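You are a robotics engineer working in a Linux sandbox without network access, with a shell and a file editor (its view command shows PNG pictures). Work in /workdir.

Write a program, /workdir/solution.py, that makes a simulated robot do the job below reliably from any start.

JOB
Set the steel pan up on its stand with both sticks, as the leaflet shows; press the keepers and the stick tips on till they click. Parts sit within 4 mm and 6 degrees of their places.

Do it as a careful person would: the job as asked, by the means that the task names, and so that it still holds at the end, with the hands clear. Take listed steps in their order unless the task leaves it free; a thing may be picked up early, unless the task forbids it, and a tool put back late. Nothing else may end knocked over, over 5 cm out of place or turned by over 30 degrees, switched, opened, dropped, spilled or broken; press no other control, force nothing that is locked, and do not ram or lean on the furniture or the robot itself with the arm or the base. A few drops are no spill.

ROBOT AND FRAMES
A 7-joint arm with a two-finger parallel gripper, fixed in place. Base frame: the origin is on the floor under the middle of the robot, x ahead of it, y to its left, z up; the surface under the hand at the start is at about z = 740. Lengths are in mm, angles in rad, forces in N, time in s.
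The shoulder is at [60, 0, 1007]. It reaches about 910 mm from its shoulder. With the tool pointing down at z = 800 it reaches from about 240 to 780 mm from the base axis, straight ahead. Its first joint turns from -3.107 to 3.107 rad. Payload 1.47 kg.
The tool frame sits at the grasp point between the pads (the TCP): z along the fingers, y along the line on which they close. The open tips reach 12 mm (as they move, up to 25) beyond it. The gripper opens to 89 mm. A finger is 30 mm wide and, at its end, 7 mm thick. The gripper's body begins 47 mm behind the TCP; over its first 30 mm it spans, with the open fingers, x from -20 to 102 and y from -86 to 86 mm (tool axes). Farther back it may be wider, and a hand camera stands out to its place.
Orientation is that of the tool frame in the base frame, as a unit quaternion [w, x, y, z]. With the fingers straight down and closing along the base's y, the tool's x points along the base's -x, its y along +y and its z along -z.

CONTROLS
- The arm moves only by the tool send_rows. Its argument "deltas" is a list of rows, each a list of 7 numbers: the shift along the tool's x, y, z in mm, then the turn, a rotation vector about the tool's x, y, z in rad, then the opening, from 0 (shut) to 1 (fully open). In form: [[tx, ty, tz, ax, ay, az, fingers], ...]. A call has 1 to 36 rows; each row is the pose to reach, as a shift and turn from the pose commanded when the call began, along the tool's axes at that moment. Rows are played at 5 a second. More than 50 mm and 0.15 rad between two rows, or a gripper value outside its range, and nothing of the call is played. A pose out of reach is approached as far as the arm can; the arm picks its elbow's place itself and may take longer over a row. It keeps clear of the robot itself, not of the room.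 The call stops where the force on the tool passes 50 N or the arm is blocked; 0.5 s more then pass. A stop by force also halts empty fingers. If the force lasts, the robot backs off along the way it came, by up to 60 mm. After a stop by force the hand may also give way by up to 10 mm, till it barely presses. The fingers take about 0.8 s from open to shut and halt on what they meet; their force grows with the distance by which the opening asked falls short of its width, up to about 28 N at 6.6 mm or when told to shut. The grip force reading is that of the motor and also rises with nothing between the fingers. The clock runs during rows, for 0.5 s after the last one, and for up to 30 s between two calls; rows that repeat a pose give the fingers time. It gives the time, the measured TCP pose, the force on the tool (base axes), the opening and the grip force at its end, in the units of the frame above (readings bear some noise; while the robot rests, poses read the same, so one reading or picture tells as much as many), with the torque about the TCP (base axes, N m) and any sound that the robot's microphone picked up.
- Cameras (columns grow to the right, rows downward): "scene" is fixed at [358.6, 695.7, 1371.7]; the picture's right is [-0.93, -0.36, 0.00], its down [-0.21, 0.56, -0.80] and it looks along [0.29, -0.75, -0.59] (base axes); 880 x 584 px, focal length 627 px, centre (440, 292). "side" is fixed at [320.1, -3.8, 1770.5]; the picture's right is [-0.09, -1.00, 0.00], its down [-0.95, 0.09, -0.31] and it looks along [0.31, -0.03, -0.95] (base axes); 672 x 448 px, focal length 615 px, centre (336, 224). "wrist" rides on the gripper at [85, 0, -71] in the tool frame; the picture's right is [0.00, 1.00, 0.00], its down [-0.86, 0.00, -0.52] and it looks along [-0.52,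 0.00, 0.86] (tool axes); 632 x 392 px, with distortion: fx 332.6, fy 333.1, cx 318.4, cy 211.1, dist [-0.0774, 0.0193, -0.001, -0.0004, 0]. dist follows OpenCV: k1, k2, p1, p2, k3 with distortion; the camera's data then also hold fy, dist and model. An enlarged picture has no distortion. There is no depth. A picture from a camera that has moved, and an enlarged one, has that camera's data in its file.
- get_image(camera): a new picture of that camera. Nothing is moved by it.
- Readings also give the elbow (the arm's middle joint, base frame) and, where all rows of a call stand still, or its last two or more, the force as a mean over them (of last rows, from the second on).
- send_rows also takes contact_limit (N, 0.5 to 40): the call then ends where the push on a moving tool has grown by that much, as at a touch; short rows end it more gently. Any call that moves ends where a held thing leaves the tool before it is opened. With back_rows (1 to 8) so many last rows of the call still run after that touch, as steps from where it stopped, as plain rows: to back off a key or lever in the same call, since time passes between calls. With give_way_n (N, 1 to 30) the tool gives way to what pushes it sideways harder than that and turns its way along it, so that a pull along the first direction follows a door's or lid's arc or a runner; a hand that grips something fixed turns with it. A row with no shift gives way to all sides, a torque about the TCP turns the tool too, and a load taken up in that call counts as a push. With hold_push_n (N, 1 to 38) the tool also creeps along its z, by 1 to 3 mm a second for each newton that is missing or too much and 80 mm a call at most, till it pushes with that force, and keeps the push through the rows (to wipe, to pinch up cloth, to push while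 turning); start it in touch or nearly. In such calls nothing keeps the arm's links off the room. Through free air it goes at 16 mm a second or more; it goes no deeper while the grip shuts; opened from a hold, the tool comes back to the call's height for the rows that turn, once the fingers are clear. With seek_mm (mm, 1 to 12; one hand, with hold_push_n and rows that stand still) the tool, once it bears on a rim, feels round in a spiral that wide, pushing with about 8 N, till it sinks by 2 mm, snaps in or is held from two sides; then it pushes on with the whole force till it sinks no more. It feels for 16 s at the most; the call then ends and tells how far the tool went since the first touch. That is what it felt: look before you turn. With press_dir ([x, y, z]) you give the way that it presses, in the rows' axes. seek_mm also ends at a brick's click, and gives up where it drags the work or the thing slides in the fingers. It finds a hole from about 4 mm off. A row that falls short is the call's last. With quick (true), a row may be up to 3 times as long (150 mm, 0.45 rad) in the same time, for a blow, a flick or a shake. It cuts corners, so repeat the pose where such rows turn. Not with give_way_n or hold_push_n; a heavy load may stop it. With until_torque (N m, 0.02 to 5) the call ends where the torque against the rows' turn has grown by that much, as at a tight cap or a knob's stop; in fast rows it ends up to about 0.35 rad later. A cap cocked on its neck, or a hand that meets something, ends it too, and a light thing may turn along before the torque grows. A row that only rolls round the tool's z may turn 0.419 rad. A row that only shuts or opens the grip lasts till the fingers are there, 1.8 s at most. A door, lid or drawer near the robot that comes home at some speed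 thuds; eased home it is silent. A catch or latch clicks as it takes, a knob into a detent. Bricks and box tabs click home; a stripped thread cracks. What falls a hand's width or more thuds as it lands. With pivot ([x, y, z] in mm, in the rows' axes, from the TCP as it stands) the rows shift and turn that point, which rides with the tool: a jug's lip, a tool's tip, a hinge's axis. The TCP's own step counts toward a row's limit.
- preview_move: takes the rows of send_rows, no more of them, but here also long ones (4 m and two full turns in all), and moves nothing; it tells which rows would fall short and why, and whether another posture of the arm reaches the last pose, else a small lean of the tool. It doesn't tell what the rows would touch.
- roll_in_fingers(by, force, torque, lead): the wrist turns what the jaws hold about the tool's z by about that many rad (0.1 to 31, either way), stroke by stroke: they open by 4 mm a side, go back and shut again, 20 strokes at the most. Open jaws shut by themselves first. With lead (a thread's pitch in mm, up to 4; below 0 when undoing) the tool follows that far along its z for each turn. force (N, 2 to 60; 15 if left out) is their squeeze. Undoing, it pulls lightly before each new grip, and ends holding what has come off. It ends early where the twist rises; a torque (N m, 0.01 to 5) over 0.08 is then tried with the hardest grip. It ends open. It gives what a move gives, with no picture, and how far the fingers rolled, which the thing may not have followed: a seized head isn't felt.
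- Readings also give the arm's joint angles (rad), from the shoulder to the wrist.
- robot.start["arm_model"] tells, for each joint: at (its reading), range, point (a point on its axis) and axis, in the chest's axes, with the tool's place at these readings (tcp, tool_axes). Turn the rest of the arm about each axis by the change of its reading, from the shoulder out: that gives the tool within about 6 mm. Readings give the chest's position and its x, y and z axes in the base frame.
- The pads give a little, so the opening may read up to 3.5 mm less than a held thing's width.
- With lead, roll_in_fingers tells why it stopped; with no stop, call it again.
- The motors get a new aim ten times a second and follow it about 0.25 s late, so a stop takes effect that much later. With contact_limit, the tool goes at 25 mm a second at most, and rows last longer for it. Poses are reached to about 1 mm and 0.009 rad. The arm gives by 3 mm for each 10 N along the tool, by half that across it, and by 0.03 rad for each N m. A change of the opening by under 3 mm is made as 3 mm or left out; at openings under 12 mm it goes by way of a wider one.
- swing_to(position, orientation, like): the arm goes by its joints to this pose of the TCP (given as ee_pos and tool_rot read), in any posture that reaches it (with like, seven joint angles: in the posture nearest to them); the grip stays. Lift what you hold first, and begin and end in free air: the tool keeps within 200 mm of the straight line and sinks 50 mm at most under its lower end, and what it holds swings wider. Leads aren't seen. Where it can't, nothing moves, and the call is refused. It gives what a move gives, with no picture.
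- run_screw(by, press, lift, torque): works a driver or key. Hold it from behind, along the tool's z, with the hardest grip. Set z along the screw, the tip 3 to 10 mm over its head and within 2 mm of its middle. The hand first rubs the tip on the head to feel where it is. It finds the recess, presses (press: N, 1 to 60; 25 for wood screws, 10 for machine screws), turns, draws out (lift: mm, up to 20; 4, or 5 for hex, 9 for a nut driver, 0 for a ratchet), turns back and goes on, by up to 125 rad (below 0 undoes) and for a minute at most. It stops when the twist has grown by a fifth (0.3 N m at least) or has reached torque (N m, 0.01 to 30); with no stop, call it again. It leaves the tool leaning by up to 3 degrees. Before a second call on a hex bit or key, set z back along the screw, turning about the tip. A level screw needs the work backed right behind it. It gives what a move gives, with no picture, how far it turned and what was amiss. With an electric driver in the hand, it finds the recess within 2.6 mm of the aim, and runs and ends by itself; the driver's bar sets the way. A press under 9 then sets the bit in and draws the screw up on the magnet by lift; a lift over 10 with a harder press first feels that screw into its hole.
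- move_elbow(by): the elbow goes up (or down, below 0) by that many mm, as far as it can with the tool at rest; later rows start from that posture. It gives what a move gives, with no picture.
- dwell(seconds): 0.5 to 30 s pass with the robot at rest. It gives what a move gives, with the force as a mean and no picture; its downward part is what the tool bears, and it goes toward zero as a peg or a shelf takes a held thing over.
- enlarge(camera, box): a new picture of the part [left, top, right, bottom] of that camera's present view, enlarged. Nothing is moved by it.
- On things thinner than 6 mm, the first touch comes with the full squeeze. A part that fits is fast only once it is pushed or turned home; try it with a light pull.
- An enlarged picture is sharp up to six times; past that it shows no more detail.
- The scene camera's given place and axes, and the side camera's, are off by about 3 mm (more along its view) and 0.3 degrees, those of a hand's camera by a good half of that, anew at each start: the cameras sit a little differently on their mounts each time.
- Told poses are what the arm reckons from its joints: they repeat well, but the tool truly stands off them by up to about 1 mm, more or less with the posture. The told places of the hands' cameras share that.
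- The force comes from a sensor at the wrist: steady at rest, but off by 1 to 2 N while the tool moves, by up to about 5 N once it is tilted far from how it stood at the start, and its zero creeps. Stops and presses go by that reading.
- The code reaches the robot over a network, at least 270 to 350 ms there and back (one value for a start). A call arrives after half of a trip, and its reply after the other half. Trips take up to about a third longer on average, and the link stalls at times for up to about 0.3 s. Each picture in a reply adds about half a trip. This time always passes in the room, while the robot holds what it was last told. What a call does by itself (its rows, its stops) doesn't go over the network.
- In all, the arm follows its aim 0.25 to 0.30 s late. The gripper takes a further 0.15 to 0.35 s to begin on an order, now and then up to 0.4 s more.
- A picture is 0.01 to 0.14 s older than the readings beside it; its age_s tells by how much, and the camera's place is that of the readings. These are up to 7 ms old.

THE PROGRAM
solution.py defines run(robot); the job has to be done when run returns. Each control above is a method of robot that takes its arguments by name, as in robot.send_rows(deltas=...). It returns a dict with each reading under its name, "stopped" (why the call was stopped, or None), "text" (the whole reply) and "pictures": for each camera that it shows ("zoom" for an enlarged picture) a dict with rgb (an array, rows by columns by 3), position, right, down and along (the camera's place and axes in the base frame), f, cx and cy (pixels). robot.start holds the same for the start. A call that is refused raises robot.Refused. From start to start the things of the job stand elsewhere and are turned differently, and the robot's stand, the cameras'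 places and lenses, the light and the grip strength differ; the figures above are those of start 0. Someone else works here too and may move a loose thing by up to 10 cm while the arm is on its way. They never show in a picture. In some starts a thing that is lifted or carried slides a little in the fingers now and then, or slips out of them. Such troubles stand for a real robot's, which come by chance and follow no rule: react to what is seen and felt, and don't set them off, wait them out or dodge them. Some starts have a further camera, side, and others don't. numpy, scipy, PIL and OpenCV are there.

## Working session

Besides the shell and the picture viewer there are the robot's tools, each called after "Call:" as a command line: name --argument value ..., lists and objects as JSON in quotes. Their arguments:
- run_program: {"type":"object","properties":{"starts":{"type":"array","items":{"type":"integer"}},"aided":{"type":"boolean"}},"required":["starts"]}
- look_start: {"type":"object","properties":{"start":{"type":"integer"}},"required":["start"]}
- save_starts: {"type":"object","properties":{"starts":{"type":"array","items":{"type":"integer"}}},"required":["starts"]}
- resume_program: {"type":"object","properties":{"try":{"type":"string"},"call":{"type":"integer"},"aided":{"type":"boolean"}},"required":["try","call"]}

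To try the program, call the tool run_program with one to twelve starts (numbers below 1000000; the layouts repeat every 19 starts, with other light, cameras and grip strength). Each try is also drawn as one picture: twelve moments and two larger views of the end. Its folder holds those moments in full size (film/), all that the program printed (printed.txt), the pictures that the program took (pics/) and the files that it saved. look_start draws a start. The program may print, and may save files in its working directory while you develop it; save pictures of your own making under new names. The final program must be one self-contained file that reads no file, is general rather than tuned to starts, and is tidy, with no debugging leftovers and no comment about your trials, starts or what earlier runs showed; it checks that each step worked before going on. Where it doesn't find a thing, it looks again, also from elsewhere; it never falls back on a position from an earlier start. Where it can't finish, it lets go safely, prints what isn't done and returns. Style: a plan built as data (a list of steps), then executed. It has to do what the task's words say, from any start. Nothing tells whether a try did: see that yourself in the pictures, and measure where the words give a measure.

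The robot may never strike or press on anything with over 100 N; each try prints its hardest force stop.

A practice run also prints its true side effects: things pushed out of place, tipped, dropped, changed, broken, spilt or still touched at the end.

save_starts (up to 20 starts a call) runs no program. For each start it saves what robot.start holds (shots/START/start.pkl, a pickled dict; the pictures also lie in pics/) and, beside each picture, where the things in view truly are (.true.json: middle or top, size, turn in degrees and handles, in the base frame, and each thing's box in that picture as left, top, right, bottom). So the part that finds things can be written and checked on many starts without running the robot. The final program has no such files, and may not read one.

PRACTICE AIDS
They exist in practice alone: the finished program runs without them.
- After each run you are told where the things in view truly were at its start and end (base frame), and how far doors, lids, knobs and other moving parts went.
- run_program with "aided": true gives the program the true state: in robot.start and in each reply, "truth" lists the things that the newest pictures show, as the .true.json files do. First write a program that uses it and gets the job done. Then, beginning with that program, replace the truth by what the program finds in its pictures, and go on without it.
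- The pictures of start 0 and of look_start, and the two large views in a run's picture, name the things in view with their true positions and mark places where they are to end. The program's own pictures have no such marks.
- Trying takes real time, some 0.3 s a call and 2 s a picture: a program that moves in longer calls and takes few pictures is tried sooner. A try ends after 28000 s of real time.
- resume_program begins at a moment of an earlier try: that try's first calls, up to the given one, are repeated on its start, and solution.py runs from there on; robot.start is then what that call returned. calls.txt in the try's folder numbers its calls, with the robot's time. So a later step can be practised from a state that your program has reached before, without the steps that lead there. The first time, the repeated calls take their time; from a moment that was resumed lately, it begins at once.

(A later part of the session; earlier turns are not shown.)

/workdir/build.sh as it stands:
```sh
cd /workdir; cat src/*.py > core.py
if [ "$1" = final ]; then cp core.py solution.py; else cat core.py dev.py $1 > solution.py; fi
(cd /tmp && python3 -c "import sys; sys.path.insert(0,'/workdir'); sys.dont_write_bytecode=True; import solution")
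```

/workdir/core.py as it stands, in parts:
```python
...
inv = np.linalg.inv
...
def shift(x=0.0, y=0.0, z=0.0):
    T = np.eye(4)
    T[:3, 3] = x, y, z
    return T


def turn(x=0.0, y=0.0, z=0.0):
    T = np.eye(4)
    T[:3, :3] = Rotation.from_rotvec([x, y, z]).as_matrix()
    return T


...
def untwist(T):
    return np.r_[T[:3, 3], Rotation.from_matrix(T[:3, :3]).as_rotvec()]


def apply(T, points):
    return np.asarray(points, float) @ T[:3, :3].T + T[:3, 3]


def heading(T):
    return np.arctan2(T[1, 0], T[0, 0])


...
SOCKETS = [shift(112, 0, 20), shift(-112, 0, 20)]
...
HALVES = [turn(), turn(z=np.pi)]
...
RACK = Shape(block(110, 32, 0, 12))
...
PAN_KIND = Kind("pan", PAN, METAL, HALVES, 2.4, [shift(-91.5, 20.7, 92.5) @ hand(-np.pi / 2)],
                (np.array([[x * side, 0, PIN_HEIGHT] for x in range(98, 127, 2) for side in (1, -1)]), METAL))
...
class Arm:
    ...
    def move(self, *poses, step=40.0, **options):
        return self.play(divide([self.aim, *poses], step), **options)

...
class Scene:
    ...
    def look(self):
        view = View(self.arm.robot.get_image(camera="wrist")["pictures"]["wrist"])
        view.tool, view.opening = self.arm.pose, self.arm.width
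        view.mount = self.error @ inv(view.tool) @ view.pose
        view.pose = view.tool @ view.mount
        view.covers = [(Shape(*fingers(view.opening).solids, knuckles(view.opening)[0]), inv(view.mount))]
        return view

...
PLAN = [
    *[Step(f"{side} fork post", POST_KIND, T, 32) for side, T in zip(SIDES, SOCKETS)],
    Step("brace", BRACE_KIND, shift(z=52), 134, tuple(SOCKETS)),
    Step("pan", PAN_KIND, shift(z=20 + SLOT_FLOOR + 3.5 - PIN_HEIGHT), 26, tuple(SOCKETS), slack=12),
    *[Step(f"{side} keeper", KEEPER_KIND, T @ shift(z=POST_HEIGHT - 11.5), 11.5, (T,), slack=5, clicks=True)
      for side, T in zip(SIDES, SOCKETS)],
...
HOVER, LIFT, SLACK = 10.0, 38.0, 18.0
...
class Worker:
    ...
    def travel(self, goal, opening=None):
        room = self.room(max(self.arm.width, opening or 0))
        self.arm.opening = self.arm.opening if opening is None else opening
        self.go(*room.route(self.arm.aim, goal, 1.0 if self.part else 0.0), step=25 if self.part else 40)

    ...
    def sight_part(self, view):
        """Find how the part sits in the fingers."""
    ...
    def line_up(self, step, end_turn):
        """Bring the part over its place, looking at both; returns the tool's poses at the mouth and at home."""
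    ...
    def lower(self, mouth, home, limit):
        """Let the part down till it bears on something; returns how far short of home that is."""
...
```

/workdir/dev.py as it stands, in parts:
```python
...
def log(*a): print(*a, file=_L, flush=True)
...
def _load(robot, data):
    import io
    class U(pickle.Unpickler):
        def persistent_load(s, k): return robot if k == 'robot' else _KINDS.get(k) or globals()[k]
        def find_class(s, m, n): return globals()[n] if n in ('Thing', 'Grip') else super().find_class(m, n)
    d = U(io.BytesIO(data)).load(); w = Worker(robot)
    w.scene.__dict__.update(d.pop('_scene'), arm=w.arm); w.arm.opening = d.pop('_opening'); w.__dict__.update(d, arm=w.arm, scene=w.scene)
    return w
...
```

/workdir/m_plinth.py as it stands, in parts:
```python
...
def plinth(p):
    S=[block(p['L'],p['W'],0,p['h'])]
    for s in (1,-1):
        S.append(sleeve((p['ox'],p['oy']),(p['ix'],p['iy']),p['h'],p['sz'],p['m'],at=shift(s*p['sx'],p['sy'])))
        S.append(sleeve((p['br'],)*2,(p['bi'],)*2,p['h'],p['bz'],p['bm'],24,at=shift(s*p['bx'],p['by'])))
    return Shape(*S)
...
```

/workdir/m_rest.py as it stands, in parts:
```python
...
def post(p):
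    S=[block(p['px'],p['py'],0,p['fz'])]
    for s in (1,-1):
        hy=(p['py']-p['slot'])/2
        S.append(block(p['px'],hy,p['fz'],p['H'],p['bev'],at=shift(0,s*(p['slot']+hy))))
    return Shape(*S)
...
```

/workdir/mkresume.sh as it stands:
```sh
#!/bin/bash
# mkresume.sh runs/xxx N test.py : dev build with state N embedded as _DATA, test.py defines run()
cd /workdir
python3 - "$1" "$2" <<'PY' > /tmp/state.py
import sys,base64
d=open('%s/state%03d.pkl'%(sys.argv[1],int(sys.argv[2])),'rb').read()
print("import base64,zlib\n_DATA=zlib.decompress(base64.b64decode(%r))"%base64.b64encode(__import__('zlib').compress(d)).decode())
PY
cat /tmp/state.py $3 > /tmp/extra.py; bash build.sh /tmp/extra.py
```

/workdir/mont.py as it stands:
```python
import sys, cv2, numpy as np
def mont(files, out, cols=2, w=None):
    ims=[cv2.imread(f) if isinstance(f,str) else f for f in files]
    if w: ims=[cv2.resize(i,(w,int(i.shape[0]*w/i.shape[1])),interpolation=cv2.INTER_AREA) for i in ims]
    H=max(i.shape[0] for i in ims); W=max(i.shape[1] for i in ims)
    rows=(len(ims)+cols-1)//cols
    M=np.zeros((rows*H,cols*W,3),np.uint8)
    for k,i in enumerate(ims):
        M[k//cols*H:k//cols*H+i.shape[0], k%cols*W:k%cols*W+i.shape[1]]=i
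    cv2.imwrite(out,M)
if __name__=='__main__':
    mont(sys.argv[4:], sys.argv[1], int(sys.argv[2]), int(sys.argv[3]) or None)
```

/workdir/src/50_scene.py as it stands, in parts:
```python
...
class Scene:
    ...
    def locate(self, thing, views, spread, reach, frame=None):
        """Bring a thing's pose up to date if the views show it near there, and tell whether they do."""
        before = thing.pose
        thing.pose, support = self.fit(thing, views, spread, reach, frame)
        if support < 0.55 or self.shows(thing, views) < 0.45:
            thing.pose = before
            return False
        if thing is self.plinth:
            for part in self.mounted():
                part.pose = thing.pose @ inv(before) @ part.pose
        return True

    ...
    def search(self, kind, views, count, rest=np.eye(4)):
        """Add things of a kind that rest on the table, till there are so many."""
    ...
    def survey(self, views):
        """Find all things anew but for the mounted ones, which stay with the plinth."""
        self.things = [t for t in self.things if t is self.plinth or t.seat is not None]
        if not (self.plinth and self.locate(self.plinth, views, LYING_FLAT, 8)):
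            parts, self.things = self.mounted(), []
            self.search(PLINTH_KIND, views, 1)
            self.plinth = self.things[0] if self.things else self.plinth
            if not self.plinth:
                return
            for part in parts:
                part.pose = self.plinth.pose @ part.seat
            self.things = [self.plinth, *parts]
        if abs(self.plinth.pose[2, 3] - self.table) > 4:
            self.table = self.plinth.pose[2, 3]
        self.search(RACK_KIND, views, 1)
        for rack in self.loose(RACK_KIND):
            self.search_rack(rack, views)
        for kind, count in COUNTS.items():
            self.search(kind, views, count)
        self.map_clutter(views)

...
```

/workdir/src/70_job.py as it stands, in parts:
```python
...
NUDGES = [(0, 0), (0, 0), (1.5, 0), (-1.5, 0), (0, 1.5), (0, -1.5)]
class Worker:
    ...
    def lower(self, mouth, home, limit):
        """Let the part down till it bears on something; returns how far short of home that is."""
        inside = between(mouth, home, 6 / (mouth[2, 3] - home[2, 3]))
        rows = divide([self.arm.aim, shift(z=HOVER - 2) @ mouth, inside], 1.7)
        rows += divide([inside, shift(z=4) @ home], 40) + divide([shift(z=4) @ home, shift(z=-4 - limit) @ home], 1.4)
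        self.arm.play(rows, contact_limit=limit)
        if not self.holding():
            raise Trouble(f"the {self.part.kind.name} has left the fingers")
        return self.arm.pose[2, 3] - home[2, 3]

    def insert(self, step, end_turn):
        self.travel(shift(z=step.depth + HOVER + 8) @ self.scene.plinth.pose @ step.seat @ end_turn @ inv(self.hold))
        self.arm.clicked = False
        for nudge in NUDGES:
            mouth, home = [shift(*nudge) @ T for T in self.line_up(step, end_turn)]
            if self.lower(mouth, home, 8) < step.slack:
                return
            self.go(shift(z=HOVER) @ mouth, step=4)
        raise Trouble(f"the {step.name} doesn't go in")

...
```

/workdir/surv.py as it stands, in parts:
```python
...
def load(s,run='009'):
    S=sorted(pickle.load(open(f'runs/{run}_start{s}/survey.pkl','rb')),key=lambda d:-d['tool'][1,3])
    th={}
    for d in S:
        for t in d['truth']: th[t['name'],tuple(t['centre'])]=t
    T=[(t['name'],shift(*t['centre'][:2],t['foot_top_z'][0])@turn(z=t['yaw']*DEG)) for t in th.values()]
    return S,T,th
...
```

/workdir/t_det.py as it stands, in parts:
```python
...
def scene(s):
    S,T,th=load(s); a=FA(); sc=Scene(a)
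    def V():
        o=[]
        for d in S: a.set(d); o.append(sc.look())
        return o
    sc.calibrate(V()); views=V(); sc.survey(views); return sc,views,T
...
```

Call:
resume_program --try "012_start2" --call 80

```text
start 2: the program ran to its end; ended at 206 s after 20 calls; force stops 0; side effects: pan drum is still touched; pan post1 is still touched; picture: runs/013_start2/film.png
truly, at the start (base frame, mm): steel pan plinth middle [569.0, -32.0, 766.0], turned -83.0 degrees; yellow fork post middle [733.0, 338.0, 835.0], turned -93.0 degrees; pan stick middle [727.0, 213.0, 819.0], turned -93.0 degrees; yellow fork post middle [730.0, 278.0, 835.0], turned -93.0 degrees; pan stick middle [724.0, 159.0, 819.0], turned -93.0 degrees; green brace middle [717.0, -22.0, 746.0], turned -85.0 degrees; steel pan middle [625.0, -338.0, 791.0], turned 13.0 degrees; black keeper middle [542.0, 314.0, 748.0], turned -57.0 degrees; orange stick tip middle [640.0, 251.0, 750.0], turned -69.0 degrees; black keeper middle [655.0, 350.0, 748.0], turned -75.0 degrees; orange stick tip middle [531.0, 189.0, 750.0], turned -76.0 degrees
truly, at the end (base frame, mm): steel pan plinth middle [569.0, -32.0, 766.0], turned -83.0 degrees; yellow fork post middle [556.0, 79.0, 843.0], turned -84.0 degrees; pan stick middle [727.0, 213.0, 819.0], turned -93.0 degrees; yellow fork post middle [581.0, -144.0, 843.0], turned -84.0 degrees; pan stick middle [724.0, 159.0, 819.0], turned -93.0 degrees; green brace middle [569.0, -32.0, 798.0], turned -84.0 degrees; steel pan middle [568.0, -33.0, 888.0], turned 97.0 degrees; black keeper middle [542.0, 314.0, 748.0], turned -57.0 degrees; orange stick tip middle [640.0, 251.0, 750.0], turned -69.0 degrees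; black keeper middle [655.0, 350.0, 748.0], turned -75.0 degrees; orange stick tip middle [531.0, 189.0, 750.0], turned -76.0 degrees; leaflet middle [939.0, -31.0, 873.0], turned -80.0 degrees
```

```bash
cd /workdir && grep -v -E "route|  err|see" runs/013_start2/log.txt | cut -c1-300; python3 mont.py v/a.png 2 700 runs/013_start2/z_*.png runs/013_start2/o004.jpg
```

```text
  mv 179s [527.9, -342.3, 869.3] F [-0.3, -0.2, -3.8] M [-0.02, 0.4, 0.0] w 3.2 25.8  
  mv 185s [558.5, -127.8, 950.0] F [-0.1, 0.0, -3.9] M [-0.42, 0.04, 0.01] w 3.2 25.8  
  mv 188s [558.2, -126.6, 942.7] F [-0.4, 0.0, -4.0] M [-0.45, -0.01, 0.01] w 3.2 25.3  
  mv 190s [558.5, -126.4, 943.2] F [-0.1, 0.0, -4.4] M [-0.45, 0.03, 0.0] w 3.2 25.0  
home [ 557.84 -126.65  907.62] hold [ 0.7   0.08 -0.06  0.02  0.    0.  ]
  mv 192s [558.0, -126.7, 933.1] F [0.1, -0.3, -4.0] M [-0.41, 0.07, 0.0] w 3.2 25.1  
26 time_s: 194.0 ee_pos: [558.1, -126.7, 933.3] tool_rot: [-0.007, 0.998, 0.057, 0.002] contact_force: [-0.1, -0.5, -4.1] mean force: [-0.02, -0.24, -4.0] wrist_torque: [-0.38, 0.04, 0.01] gripper_width: 3.2 grip_force: 25.1 joint angles: [-0.719, 0.199, 0.496, 1
  mv 195s [557.9, -127.1, 930.3] F [-0.4, 0.1, -3.7] M [-0.46, 0.0, 0.01] w 3.2 25.4  
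23 time_s: 196.7 ee_pos: [558.0, -127.1, 930.5] tool_rot: [-0.007, 0.998, 0.057, 0.002] contact_force: [-0.4, 0.0, -3.8] mean force: [-0.33, 0.02, -3.76] wrist_torque: [-0.45, -0.01, 0.01] gripper_width: 3.2 grip_force: 25.4 joint angles: [-0.717, 0.202, 0.494, 1
  mv 198s [557.9, -126.4, 928.1] F [-0.2, -0.3, -3.1] M [-0.43, -0.02, 0.0] w 3.2 25.5  
20 time_s: 199.6 ee_pos: [557.8, -126.4, 928.1] tool_rot: [-0.007, 0.998, 0.057, 0.003] contact_force: [-0.2, -0.1, -3.0] mean force: [-0.25, -0.18, -2.99] wrist_torque: [-0.44, 0.0, 0.01] gripper_width: 3.2 grip_force: 25.3 joint angles: [-0.717, 0.202, 0.494, 1
  mv 201s [558.4, -126.7, 927.9] F [-1.3, 0.1, 3.8] M [-0.54, -0.1, 0.0] w 3.2 25.8  
17 time_s: 202.5 ee_pos: [558.7, -126.8, 927.9] tool_rot: [-0.007, 0.999, 0.052, -0.001] contact_force: [-1.2, 0.1, 3.3] mean force: [-1.41, 0.18, 3.41] wrist_torque: [-0.51, -0.07, 0.01] gripper_width: 3.2 grip_force: 25.3 joint angles: [-0.712, 0.211, 0.49, 1.9[ WARN:0@0.029] global loadsave.cpp:275 findDecoder imread_('runs/013_start2/o004.jpg'): can't open/read file: check file path/integrity
Traceback (most recent call last):
  File "/workdir/mont.py", line 12, in <module>
    mont(sys.argv[4:], sys.argv[1], int(sys.argv[2]), int(sys.argv[3]) or None)
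    ~~~~^^^^^^^^^^^^^^^^^^^^^^^^^^^^^^^^^^^^^^^^^^^^^^^^^^^^^^^^^^^^^^^^^^^^^^^
  File "/workdir/mont.py", line 4, in mont
    if w: ims=[cv2.resize(i,(w,int(i.shape[0]*w/i.shape[1])),interpolation=cv2.INTER_AREA) for i in ims]
                                   ^^^^^^^
AttributeError: 'NoneType' object has no attribute 'shape'
```

View /workdir/v/a.png

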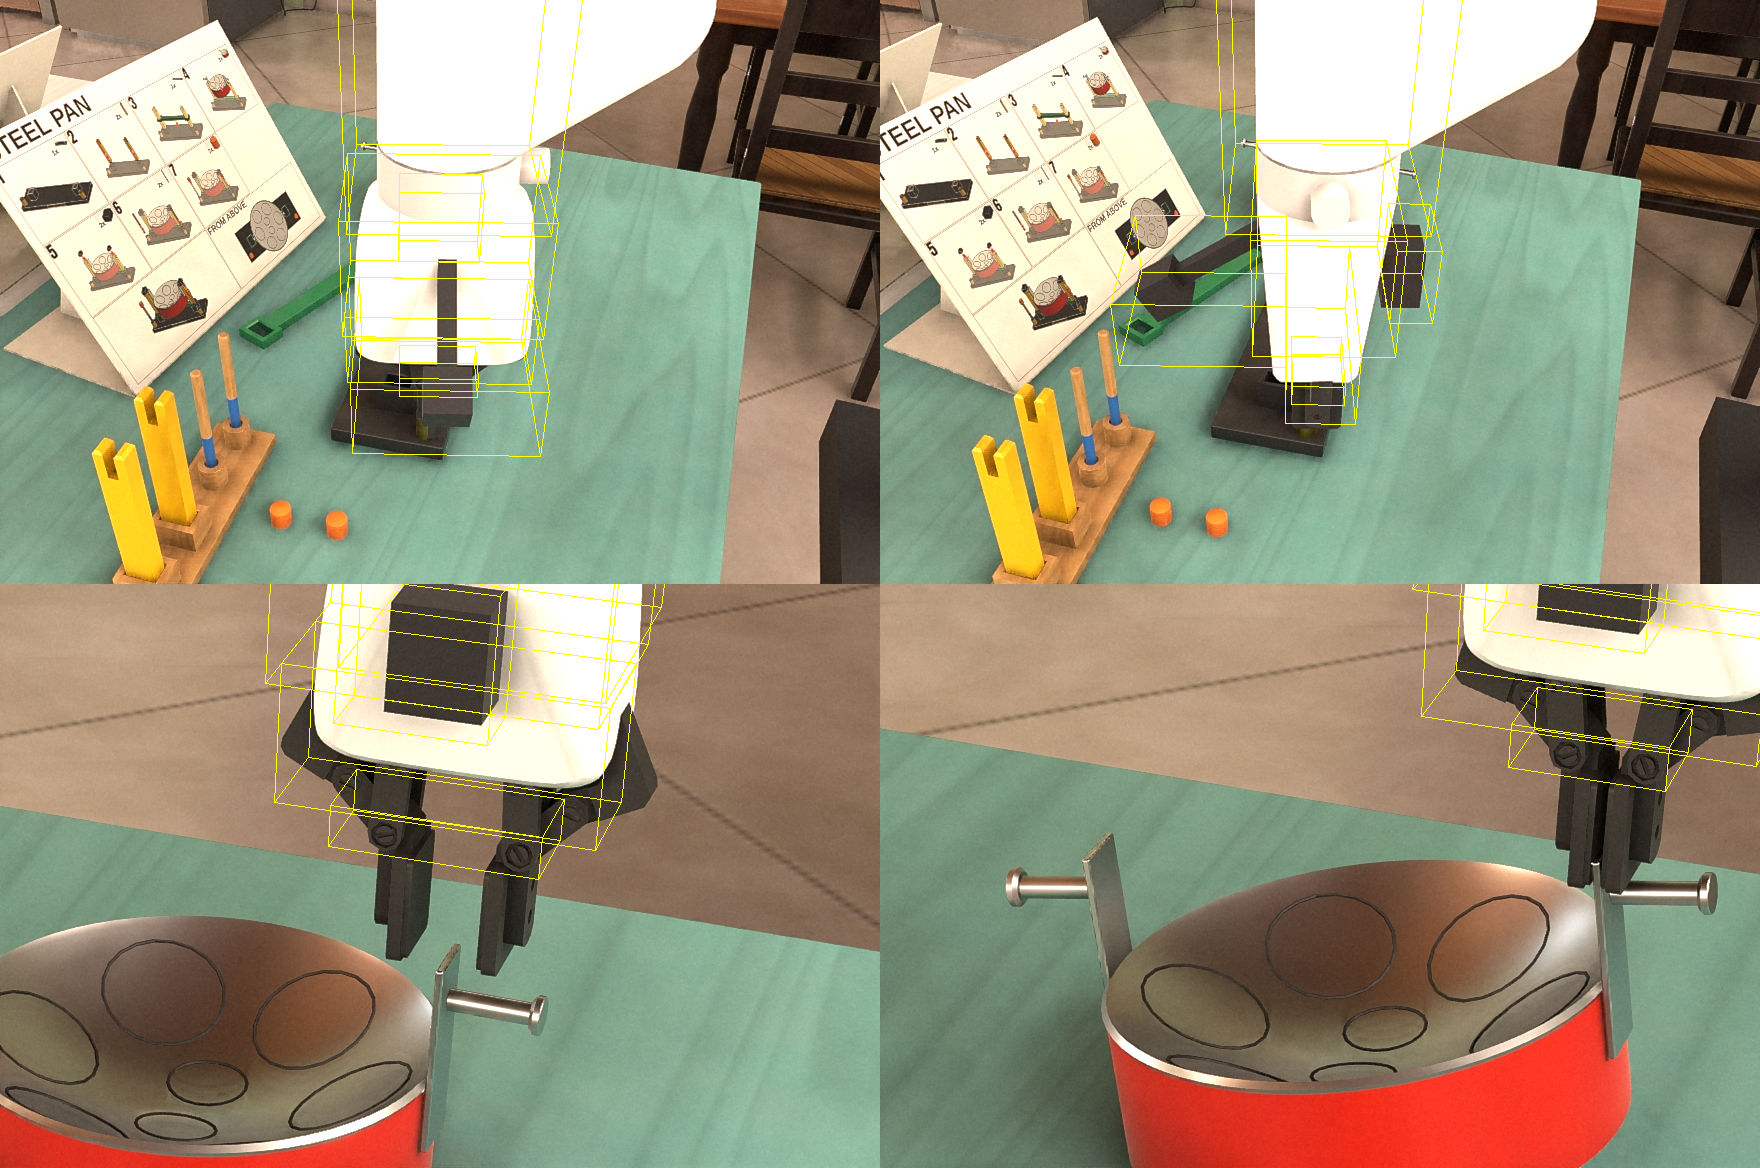

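```bash
cd /workdir && python3 mont.py v/a.png 3 520 runs/013_start2/z_*.png
```

```text
(no output)
```

View /workdir/v/a.png

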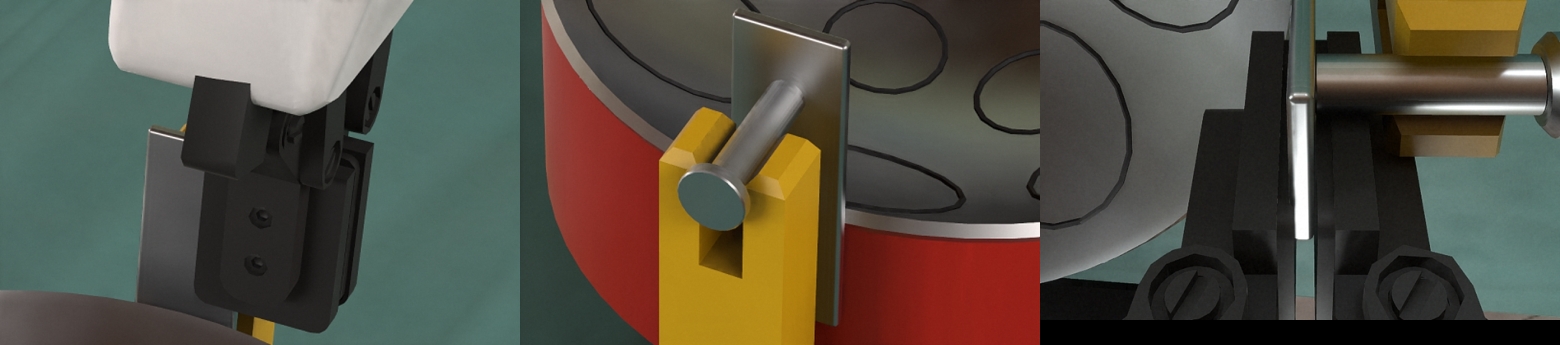

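```bash
cd /workdir && cat > /tmp/t1.py <<'EOF'
def run(robot):
    w = _load(robot, _DATA); step = PLAN[3]; arm = w.arm
    P = w.scene.plinth.pose
    et = min(HALVES, key=lambda T: (P @ step.seat @ T @ inv(w.hold))[1, 3])
    w.travel(shift(z=step.depth + HOVER + 8) @ P @ step.seat @ et @ inv(w.hold))
    mouth, home = w.line_up(step, et)
    log('R home', home[:3, 3], 'hold', untwist(inv(PAN_KIND.grips[0]) @ inv(w.hold)))
    arm.move(shift(z=20) @ home, shift(z=5) @ home, step=1.5); r = robot.dwell(seconds=1.5); log('R', r['ee_pos'], r['mean force'], r['wrist_torque'])
    for dx, dy in ((0, 0), (-1.5, 0), (-3, 0), (0, 0), (0, -1.5), (0, 1.5), (-1.5, 1.5), (-1.5, -1.5), (1.5, 0), (-2, 0), (-2, -0.7), (0, 0)):
        N = shift(*(P[:3, :3] @ [dx, dy, 0]))
        arm.move(shift(z=HOVER) @ mouth, step=3); arm.move(N @ shift(z=HOVER) @ mouth)
        log('R', dx, dy, 'short %.1f' % w.lower(N @ mouth, N @ home, 8), (inv(P)[:3, :3] @ (arm.pose[:3, 3] - home[:3, 3])).round(1))
    arm.move(shift(z=HOVER) @ mouth, step=3)
    v = w.scene.look(); w.sight_part(v); log('R hold', untwist(inv(PAN_KIND.grips[0]) @ inv(w.hold)))
EOF
bash mkresume.sh runs/012_start2 80 /tmp/t1.py
```

```text
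(no output)
```

Call:
resume_program --try "012_start2" --call 80

```text
start 2: the program ran to its end; ended at 311 s after 46 calls; force stops 0; side effects: pan drum is still touched; picture: runs/014_start2/film.png
truly, at the start (base frame, mm): steel pan plinth middle [569.0, -32.0, 766.0], turned -83.0 degrees; yellow fork post middle [733.0, 338.0, 835.0], turned -93.0 degrees; pan stick middle [727.0, 213.0, 819.0], turned -93.0 degrees; yellow fork post middle [730.0, 278.0, 835.0], turned -93.0 degrees; pan stick middle [724.0, 159.0, 819.0], turned -93.0 degrees; green brace middle [717.0, -22.0, 746.0], turned -85.0 degrees; steel pan middle [625.0, -338.0, 791.0], turned 13.0 degrees; black keeper middle [542.0, 314.0, 748.0], turned -57.0 degrees; orange stick tip middle [640.0, 251.0, 750.0], turned -69.0 degrees; black keeper middle [655.0, 350.0, 748.0], turned -75.0 degrees; orange stick tip middle [531.0, 189.0, 750.0], turned -76.0 degrees
truly, at the end (base frame, mm): steel pan plinth middle [569.0, -32.0, 766.0], turned -83.0 degrees; yellow fork post middle [556.0, 79.0, 843.0], turned -84.0 degrees; pan stick middle [727.0, 213.0, 819.0], turned -93.0 degrees; yellow fork post middle [582.0, -143.0, 843.0], turned -84.0 degrees; pan stick middle [724.0, 159.0, 819.0], turned -93.0 degrees; green brace middle [568.0, -32.0, 798.0], turned -83.0 degrees; steel pan middle [568.0, -33.0, 903.0], turned 97.0 degrees; black keeper middle [542.0, 314.0, 748.0], turned -57.0 degrees; orange stick tip middle [640.0, 251.0, 750.0], turned -69.0 degrees; black keeper middle [655.0, 350.0, 748.0], turned -75.0 degrees; orange stick tip middle [531.0, 189.0, 750.0], turned -76.0 degrees; leaflet middle [939.0, -31.0, 873.0], turned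 -80.0 degrees
```

```bash
cd /workdir && grep "^R" runs/014_start2/log.txt
```

```text
R home [ 557.67 -126.7   907.2 ] hold [0.5  0.04 0.4  0.02 0.   0.01]
R [558.2, -126.7, 912.2] [-0.51, -0.08, -3.98] [-0.45, -0.01, 0.01]
R 0 0 short 3.4 [1.1 0.4 3.4]
R -1.5 0 short 2.9 [-1.5 -0.5  2.9]
R -3 0 short 1.9 [-2.8  0.5  1.9]
R 0 0 short 3.1 [-1.  -0.2  3.1]
R 0 -1.5 short 3.3 [ 0.7 -1.9  3.3]
R 0 1.5 short 3.5 [0.4 2.  3.5]
R -1.5 1.5 short 2.7 [-1.7  1.5  2.7]
R -1.5 -1.5 short 2.9 [-1.3 -1.6  2.9]
R 1.5 0 short 3.4 [1.3 0.3 3.4]
R -2 0 short 2.8 [-1.5  0.1  2.8]
R -2 -0.7 short 2.8 [-1.7 -0.5  2.8]
R 0 0 short 3.2 [-0.1 -0.1  3.2]
R hold [-0.03  0.05  0.62  0.02  0.01  0.01]
```

```bash
cd /workdir && cat > /tmp/t1.py <<'EOF'
def run(robot):
    w = _load(robot, _DATA); step = PLAN[3]; arm = w.arm
    P = w.scene.plinth.pose
    et = min(HALVES, key=lambda T: (P @ step.seat @ T @ inv(w.hold))[1, 3])
    w.travel(shift(z=step.depth + HOVER + 8) @ P @ step.seat @ et @ inv(w.hold))
    mouth, home = w.line_up(step, et)
    def wrench():
        o = []
        for _ in range(8):
            r = robot.dwell(seconds=0.5); o.append([*r['mean force'], *r['wrist_torque']])
        return np.mean(o, 0), r['ee_pos']
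    log('R home', home[:3, 3], 'hold', untwist(inv(PAN_KIND.grips[0]) @ inv(w.hold)))
    W0, _ = wrench(); R = P[:3, :3].T; post = apply(P @ SOCKETS[0], [0, 0, 165])
    for dx, dy in ((0, 0), (1, 0), (1, 1), (2, 2), (0, -2), (2, -2), (0, 3), (0, -3)):
        N = shift(*(P[:3, :3] @ [dx, dy, 0]))
        arm.move(shift(z=HOVER) @ mouth, step=3); arm.move(N @ shift(z=HOVER) @ mouth)
        s = w.lower(N @ mouth, N @ home, 8); log('R', dx, dy, 'short %.1f' % s)
        if s > 8:
            for d in (4, 9, 14):
                arm.move(N @ shift(z=s - d) @ home, step=1.5); W, at = wrench(); F, M = (W - W0)[:3], (W - W0)[3:] * 1000
                r = np.cross(F, M) / (F @ F); r = r + F * (post[2] - at[2] - r[2]) / F[2]
                log('R   short %.1f F' % (at[2] - home[2, 3]), R @ F, 'contact from post axis', R @ (at + r - post))
                if at[2] - home[2, 3] < 10: break
    arm.move(shift(z=HOVER) @ mouth, step=3)
EOF
bash mkresume.sh runs/012_start2 80 /tmp/t1.py
```

```text
(no output)
```

Call:
resume_program --try "012_start2" --call 80

```text
start 2: the program ran to its end; ended at 310 s after 66 calls; force stops 0; side effects: pan drum is still touched; picture: runs/015_start2/film.png
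truly, at the start (base frame, mm): steel pan plinth middle [569.0, -32.0, 766.0], turned -83.0 degrees; yellow fork post middle [733.0, 338.0, 835.0], turned -93.0 degrees; pan stick middle [727.0, 213.0, 819.0], turned -93.0 degrees; yellow fork post middle [730.0, 278.0, 835.0], turned -93.0 degrees; pan stick middle [724.0, 159.0, 819.0], turned -93.0 degrees; green brace middle [717.0, -22.0, 746.0], turned -85.0 degrees; steel pan middle [625.0, -338.0, 791.0], turned 13.0 degrees; black keeper middle [542.0, 314.0, 748.0], turned -57.0 degrees; orange stick tip middle [640.0, 251.0, 750.0], turned -69.0 degrees; black keeper middle [655.0, 350.0, 748.0], turned -75.0 degrees; orange stick tip middle [531.0, 189.0, 750.0], turned -76.0 degrees
truly, at the end (base frame, mm): steel pan plinth middle [569.0, -32.0, 766.0], turned -83.0 degrees; yellow fork post middle [556.0, 79.0, 843.0], turned -84.0 degrees; pan stick middle [727.0, 213.0, 819.0], turned -93.0 degrees; yellow fork post middle [582.0, -143.0, 843.0], turned -83.0 degrees; pan stick middle [724.0, 159.0, 819.0], turned -93.0 degrees; green brace middle [568.0, -32.0, 798.0], turned -83.0 degrees; steel pan middle [568.0, -32.0, 904.0], turned 96.0 degrees; black keeper middle [542.0, 314.0, 748.0], turned -57.0 degrees; orange stick tip middle [640.0, 251.0, 750.0], turned -69.0 degrees; black keeper middle [655.0, 350.0, 748.0], turned -75.0 degrees; orange stick tip middle [531.0, 189.0, 750.0], turned -76.0 degrees; leaflet middle [939.0, -31.0, 873.0], turned -80.0 degrees
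```

```bash
cd /workdir && grep "^R" runs/015_start2/log.txt
```

```text
R home [ 557.5  -126.65  907.23] hold [0.32 0.04 0.39 0.02 0.   0.01]
R 0 0 short 20.2
R   short 18.0 F [-0.3  -0.12  3.99] contact from post axis [-13.58 -10.11   0.04]
R   short 11.8 F [-0.15  0.34  1.89] contact from post axis [-4.43 -2.21  0.01]
R   short 6.6 F [-0.3   0.14  2.4 ] contact from post axis [-1.06 16.94 -0.03]
R 1 0 short 3.4
R 1 1 short 3.5
R 2 2 short 3.9
R 0 -2 short 3.0
R 2 -2 short 3.3
R 0 3 short 3.6
R 0 -3 short 3.0
```

```bash
cd /workdir && python3 - <<'EOF'
import pickle,glob,numpy as np
for f in sorted(glob.glob('shots/*/start.pkl'))[:20]:
    s=pickle.load(open(f,'rb')); print(f.split('/')[1], s['chest position'], s['ee_pos'], end=' | ')
p='src/50_scene.py'; s=open(p).read()
s=s.replace('''        if thing is self.plinth:
            for part''','''        if thing is self.plinth:
            thing.pose = shift(*thing.pose[:2, 3], self.table) @ turn(z=heading(thing.pose))
            for part''')
s=s.replace('''            if not self.plinth:
                return
''','''            if not self.plinth:
                return
            if abs(self.plinth.pose[2, 3] - self.table) > 4:
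                self.table = self.plinth.pose[2, 3]
''').replace('''        if abs(self.plinth.pose[2, 3] - self.table) > 4:
            self.table = self.plinth.pose[2, 3]
        self.search(RACK''','''        self.search(RACK''')
open(p,'w').write(s)
p='src/70_job.py'; s=open(p).read()
s=s.replace('''        for nudge in NUDGES:
''','''        for number, nudge in enumerate(NUDGES):
''').replace("self.lower(mouth, home, 8) < step.slack","self.lower(mouth, home, 14 if number and not step.kind.soft else 8) < step.slack")
s=s.replace("shift(z=-4 - limit) @ home], 1.4)","shift(z=-4 - limit) @ home], 1.5)")
open(p,'w').write(s)
EOF
bash build.sh
cat > summ.sh <<'EOF'
#!/bin/bash
# summ.sh NNN : compact digest of the logs of one run_program call
for d in $(ls -d /workdir/runs/$1_start* | sort -t t -k3 -n); do
  echo "== ${d##*/} short:$(grep SHORT $d/log.txt | awk '{printf " %.0f",$2}') snaps $(grep -c 'heard.*snap' $d/log.txt) maxF $(grep -o 'F \[[^]]*\]' $d/log.txt | tr -d 'F[],' | awk '{f=sqrt($1*$1+$2*$2+$3*$3); if(f>m)m=f} END{printf "%.0f",m}')"
  grep -E " NO |heard|stopped|reach|TROUBLE in (pick|insert|check|press|look|put|recover)" $d/log.txt | grep -v -E "sup 0.00|touch|snap" | sed -E 's/ M \[[^]]*\]//' | cut -c1-${2:-170} | head -${3:-8}
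done
EOF
chmod +x summ.sh
```

```text
0 [-0.1, 0.1, 1007.0] [421.5, -328.1, 1050.5] | 1 [-0.0, 0.1, 1007.2] [430.5, -134.6, 1076.7] | 10 [0.1, -0.0, 1007.2] [377.8, 124.0, 1092.4] | 11 [-0.1, 0.1, 1007.2] [455.8, -81.1, 1077.9] | 12 [0.2, 0.2, 1007.1] [378.7, 99.6, 1061.6] | 13 [0.1, 0.0, 1007.1] [441.8, 138.1, 992.7] | 14 [-0.0, -0.0, 1007.1] [298.3, 355.2, 1051.8] | 15 [0.1, 0.1, 1007.0] [264.1, 301.4, 1042.3] | 16 [-0.1, 0.2, 1007.1] [427.9, -269.2, 1025.1] | 17 [0.1, -0.0, 1007.0] [373.3, 117.4, 1093.1] | 18 [-0.2, 0.1, 1006.9] [445.1, 250.3, 1082.6] | 2 [0.1, 0.0, 1007.1] [460.3, -48.4, 1071.1] | 3 [0.1, -0.1, 1007.0] [469.1, -254.6, 1010.7] | 4 [0.1, 0.0, 1007.1] [416.1, -334.9, 1082.0] | 5 [0.1, 0.3, 1007.1] [412.8, 209.6, 1041.2] | 6 [0.0, -0.2, 1006.9] [517.3, -5.5, 997.9] | 7 [0.0, -0.0, 1007.2] [415.6, 257.2, 1035.6] | 8 [-0.1, 0.2, 1007.0] [457.2, -71.8, 1072.3] | 9 [-0.0, -0.2, 1006.8] [447.9, -118.1, 982.8] | 
```

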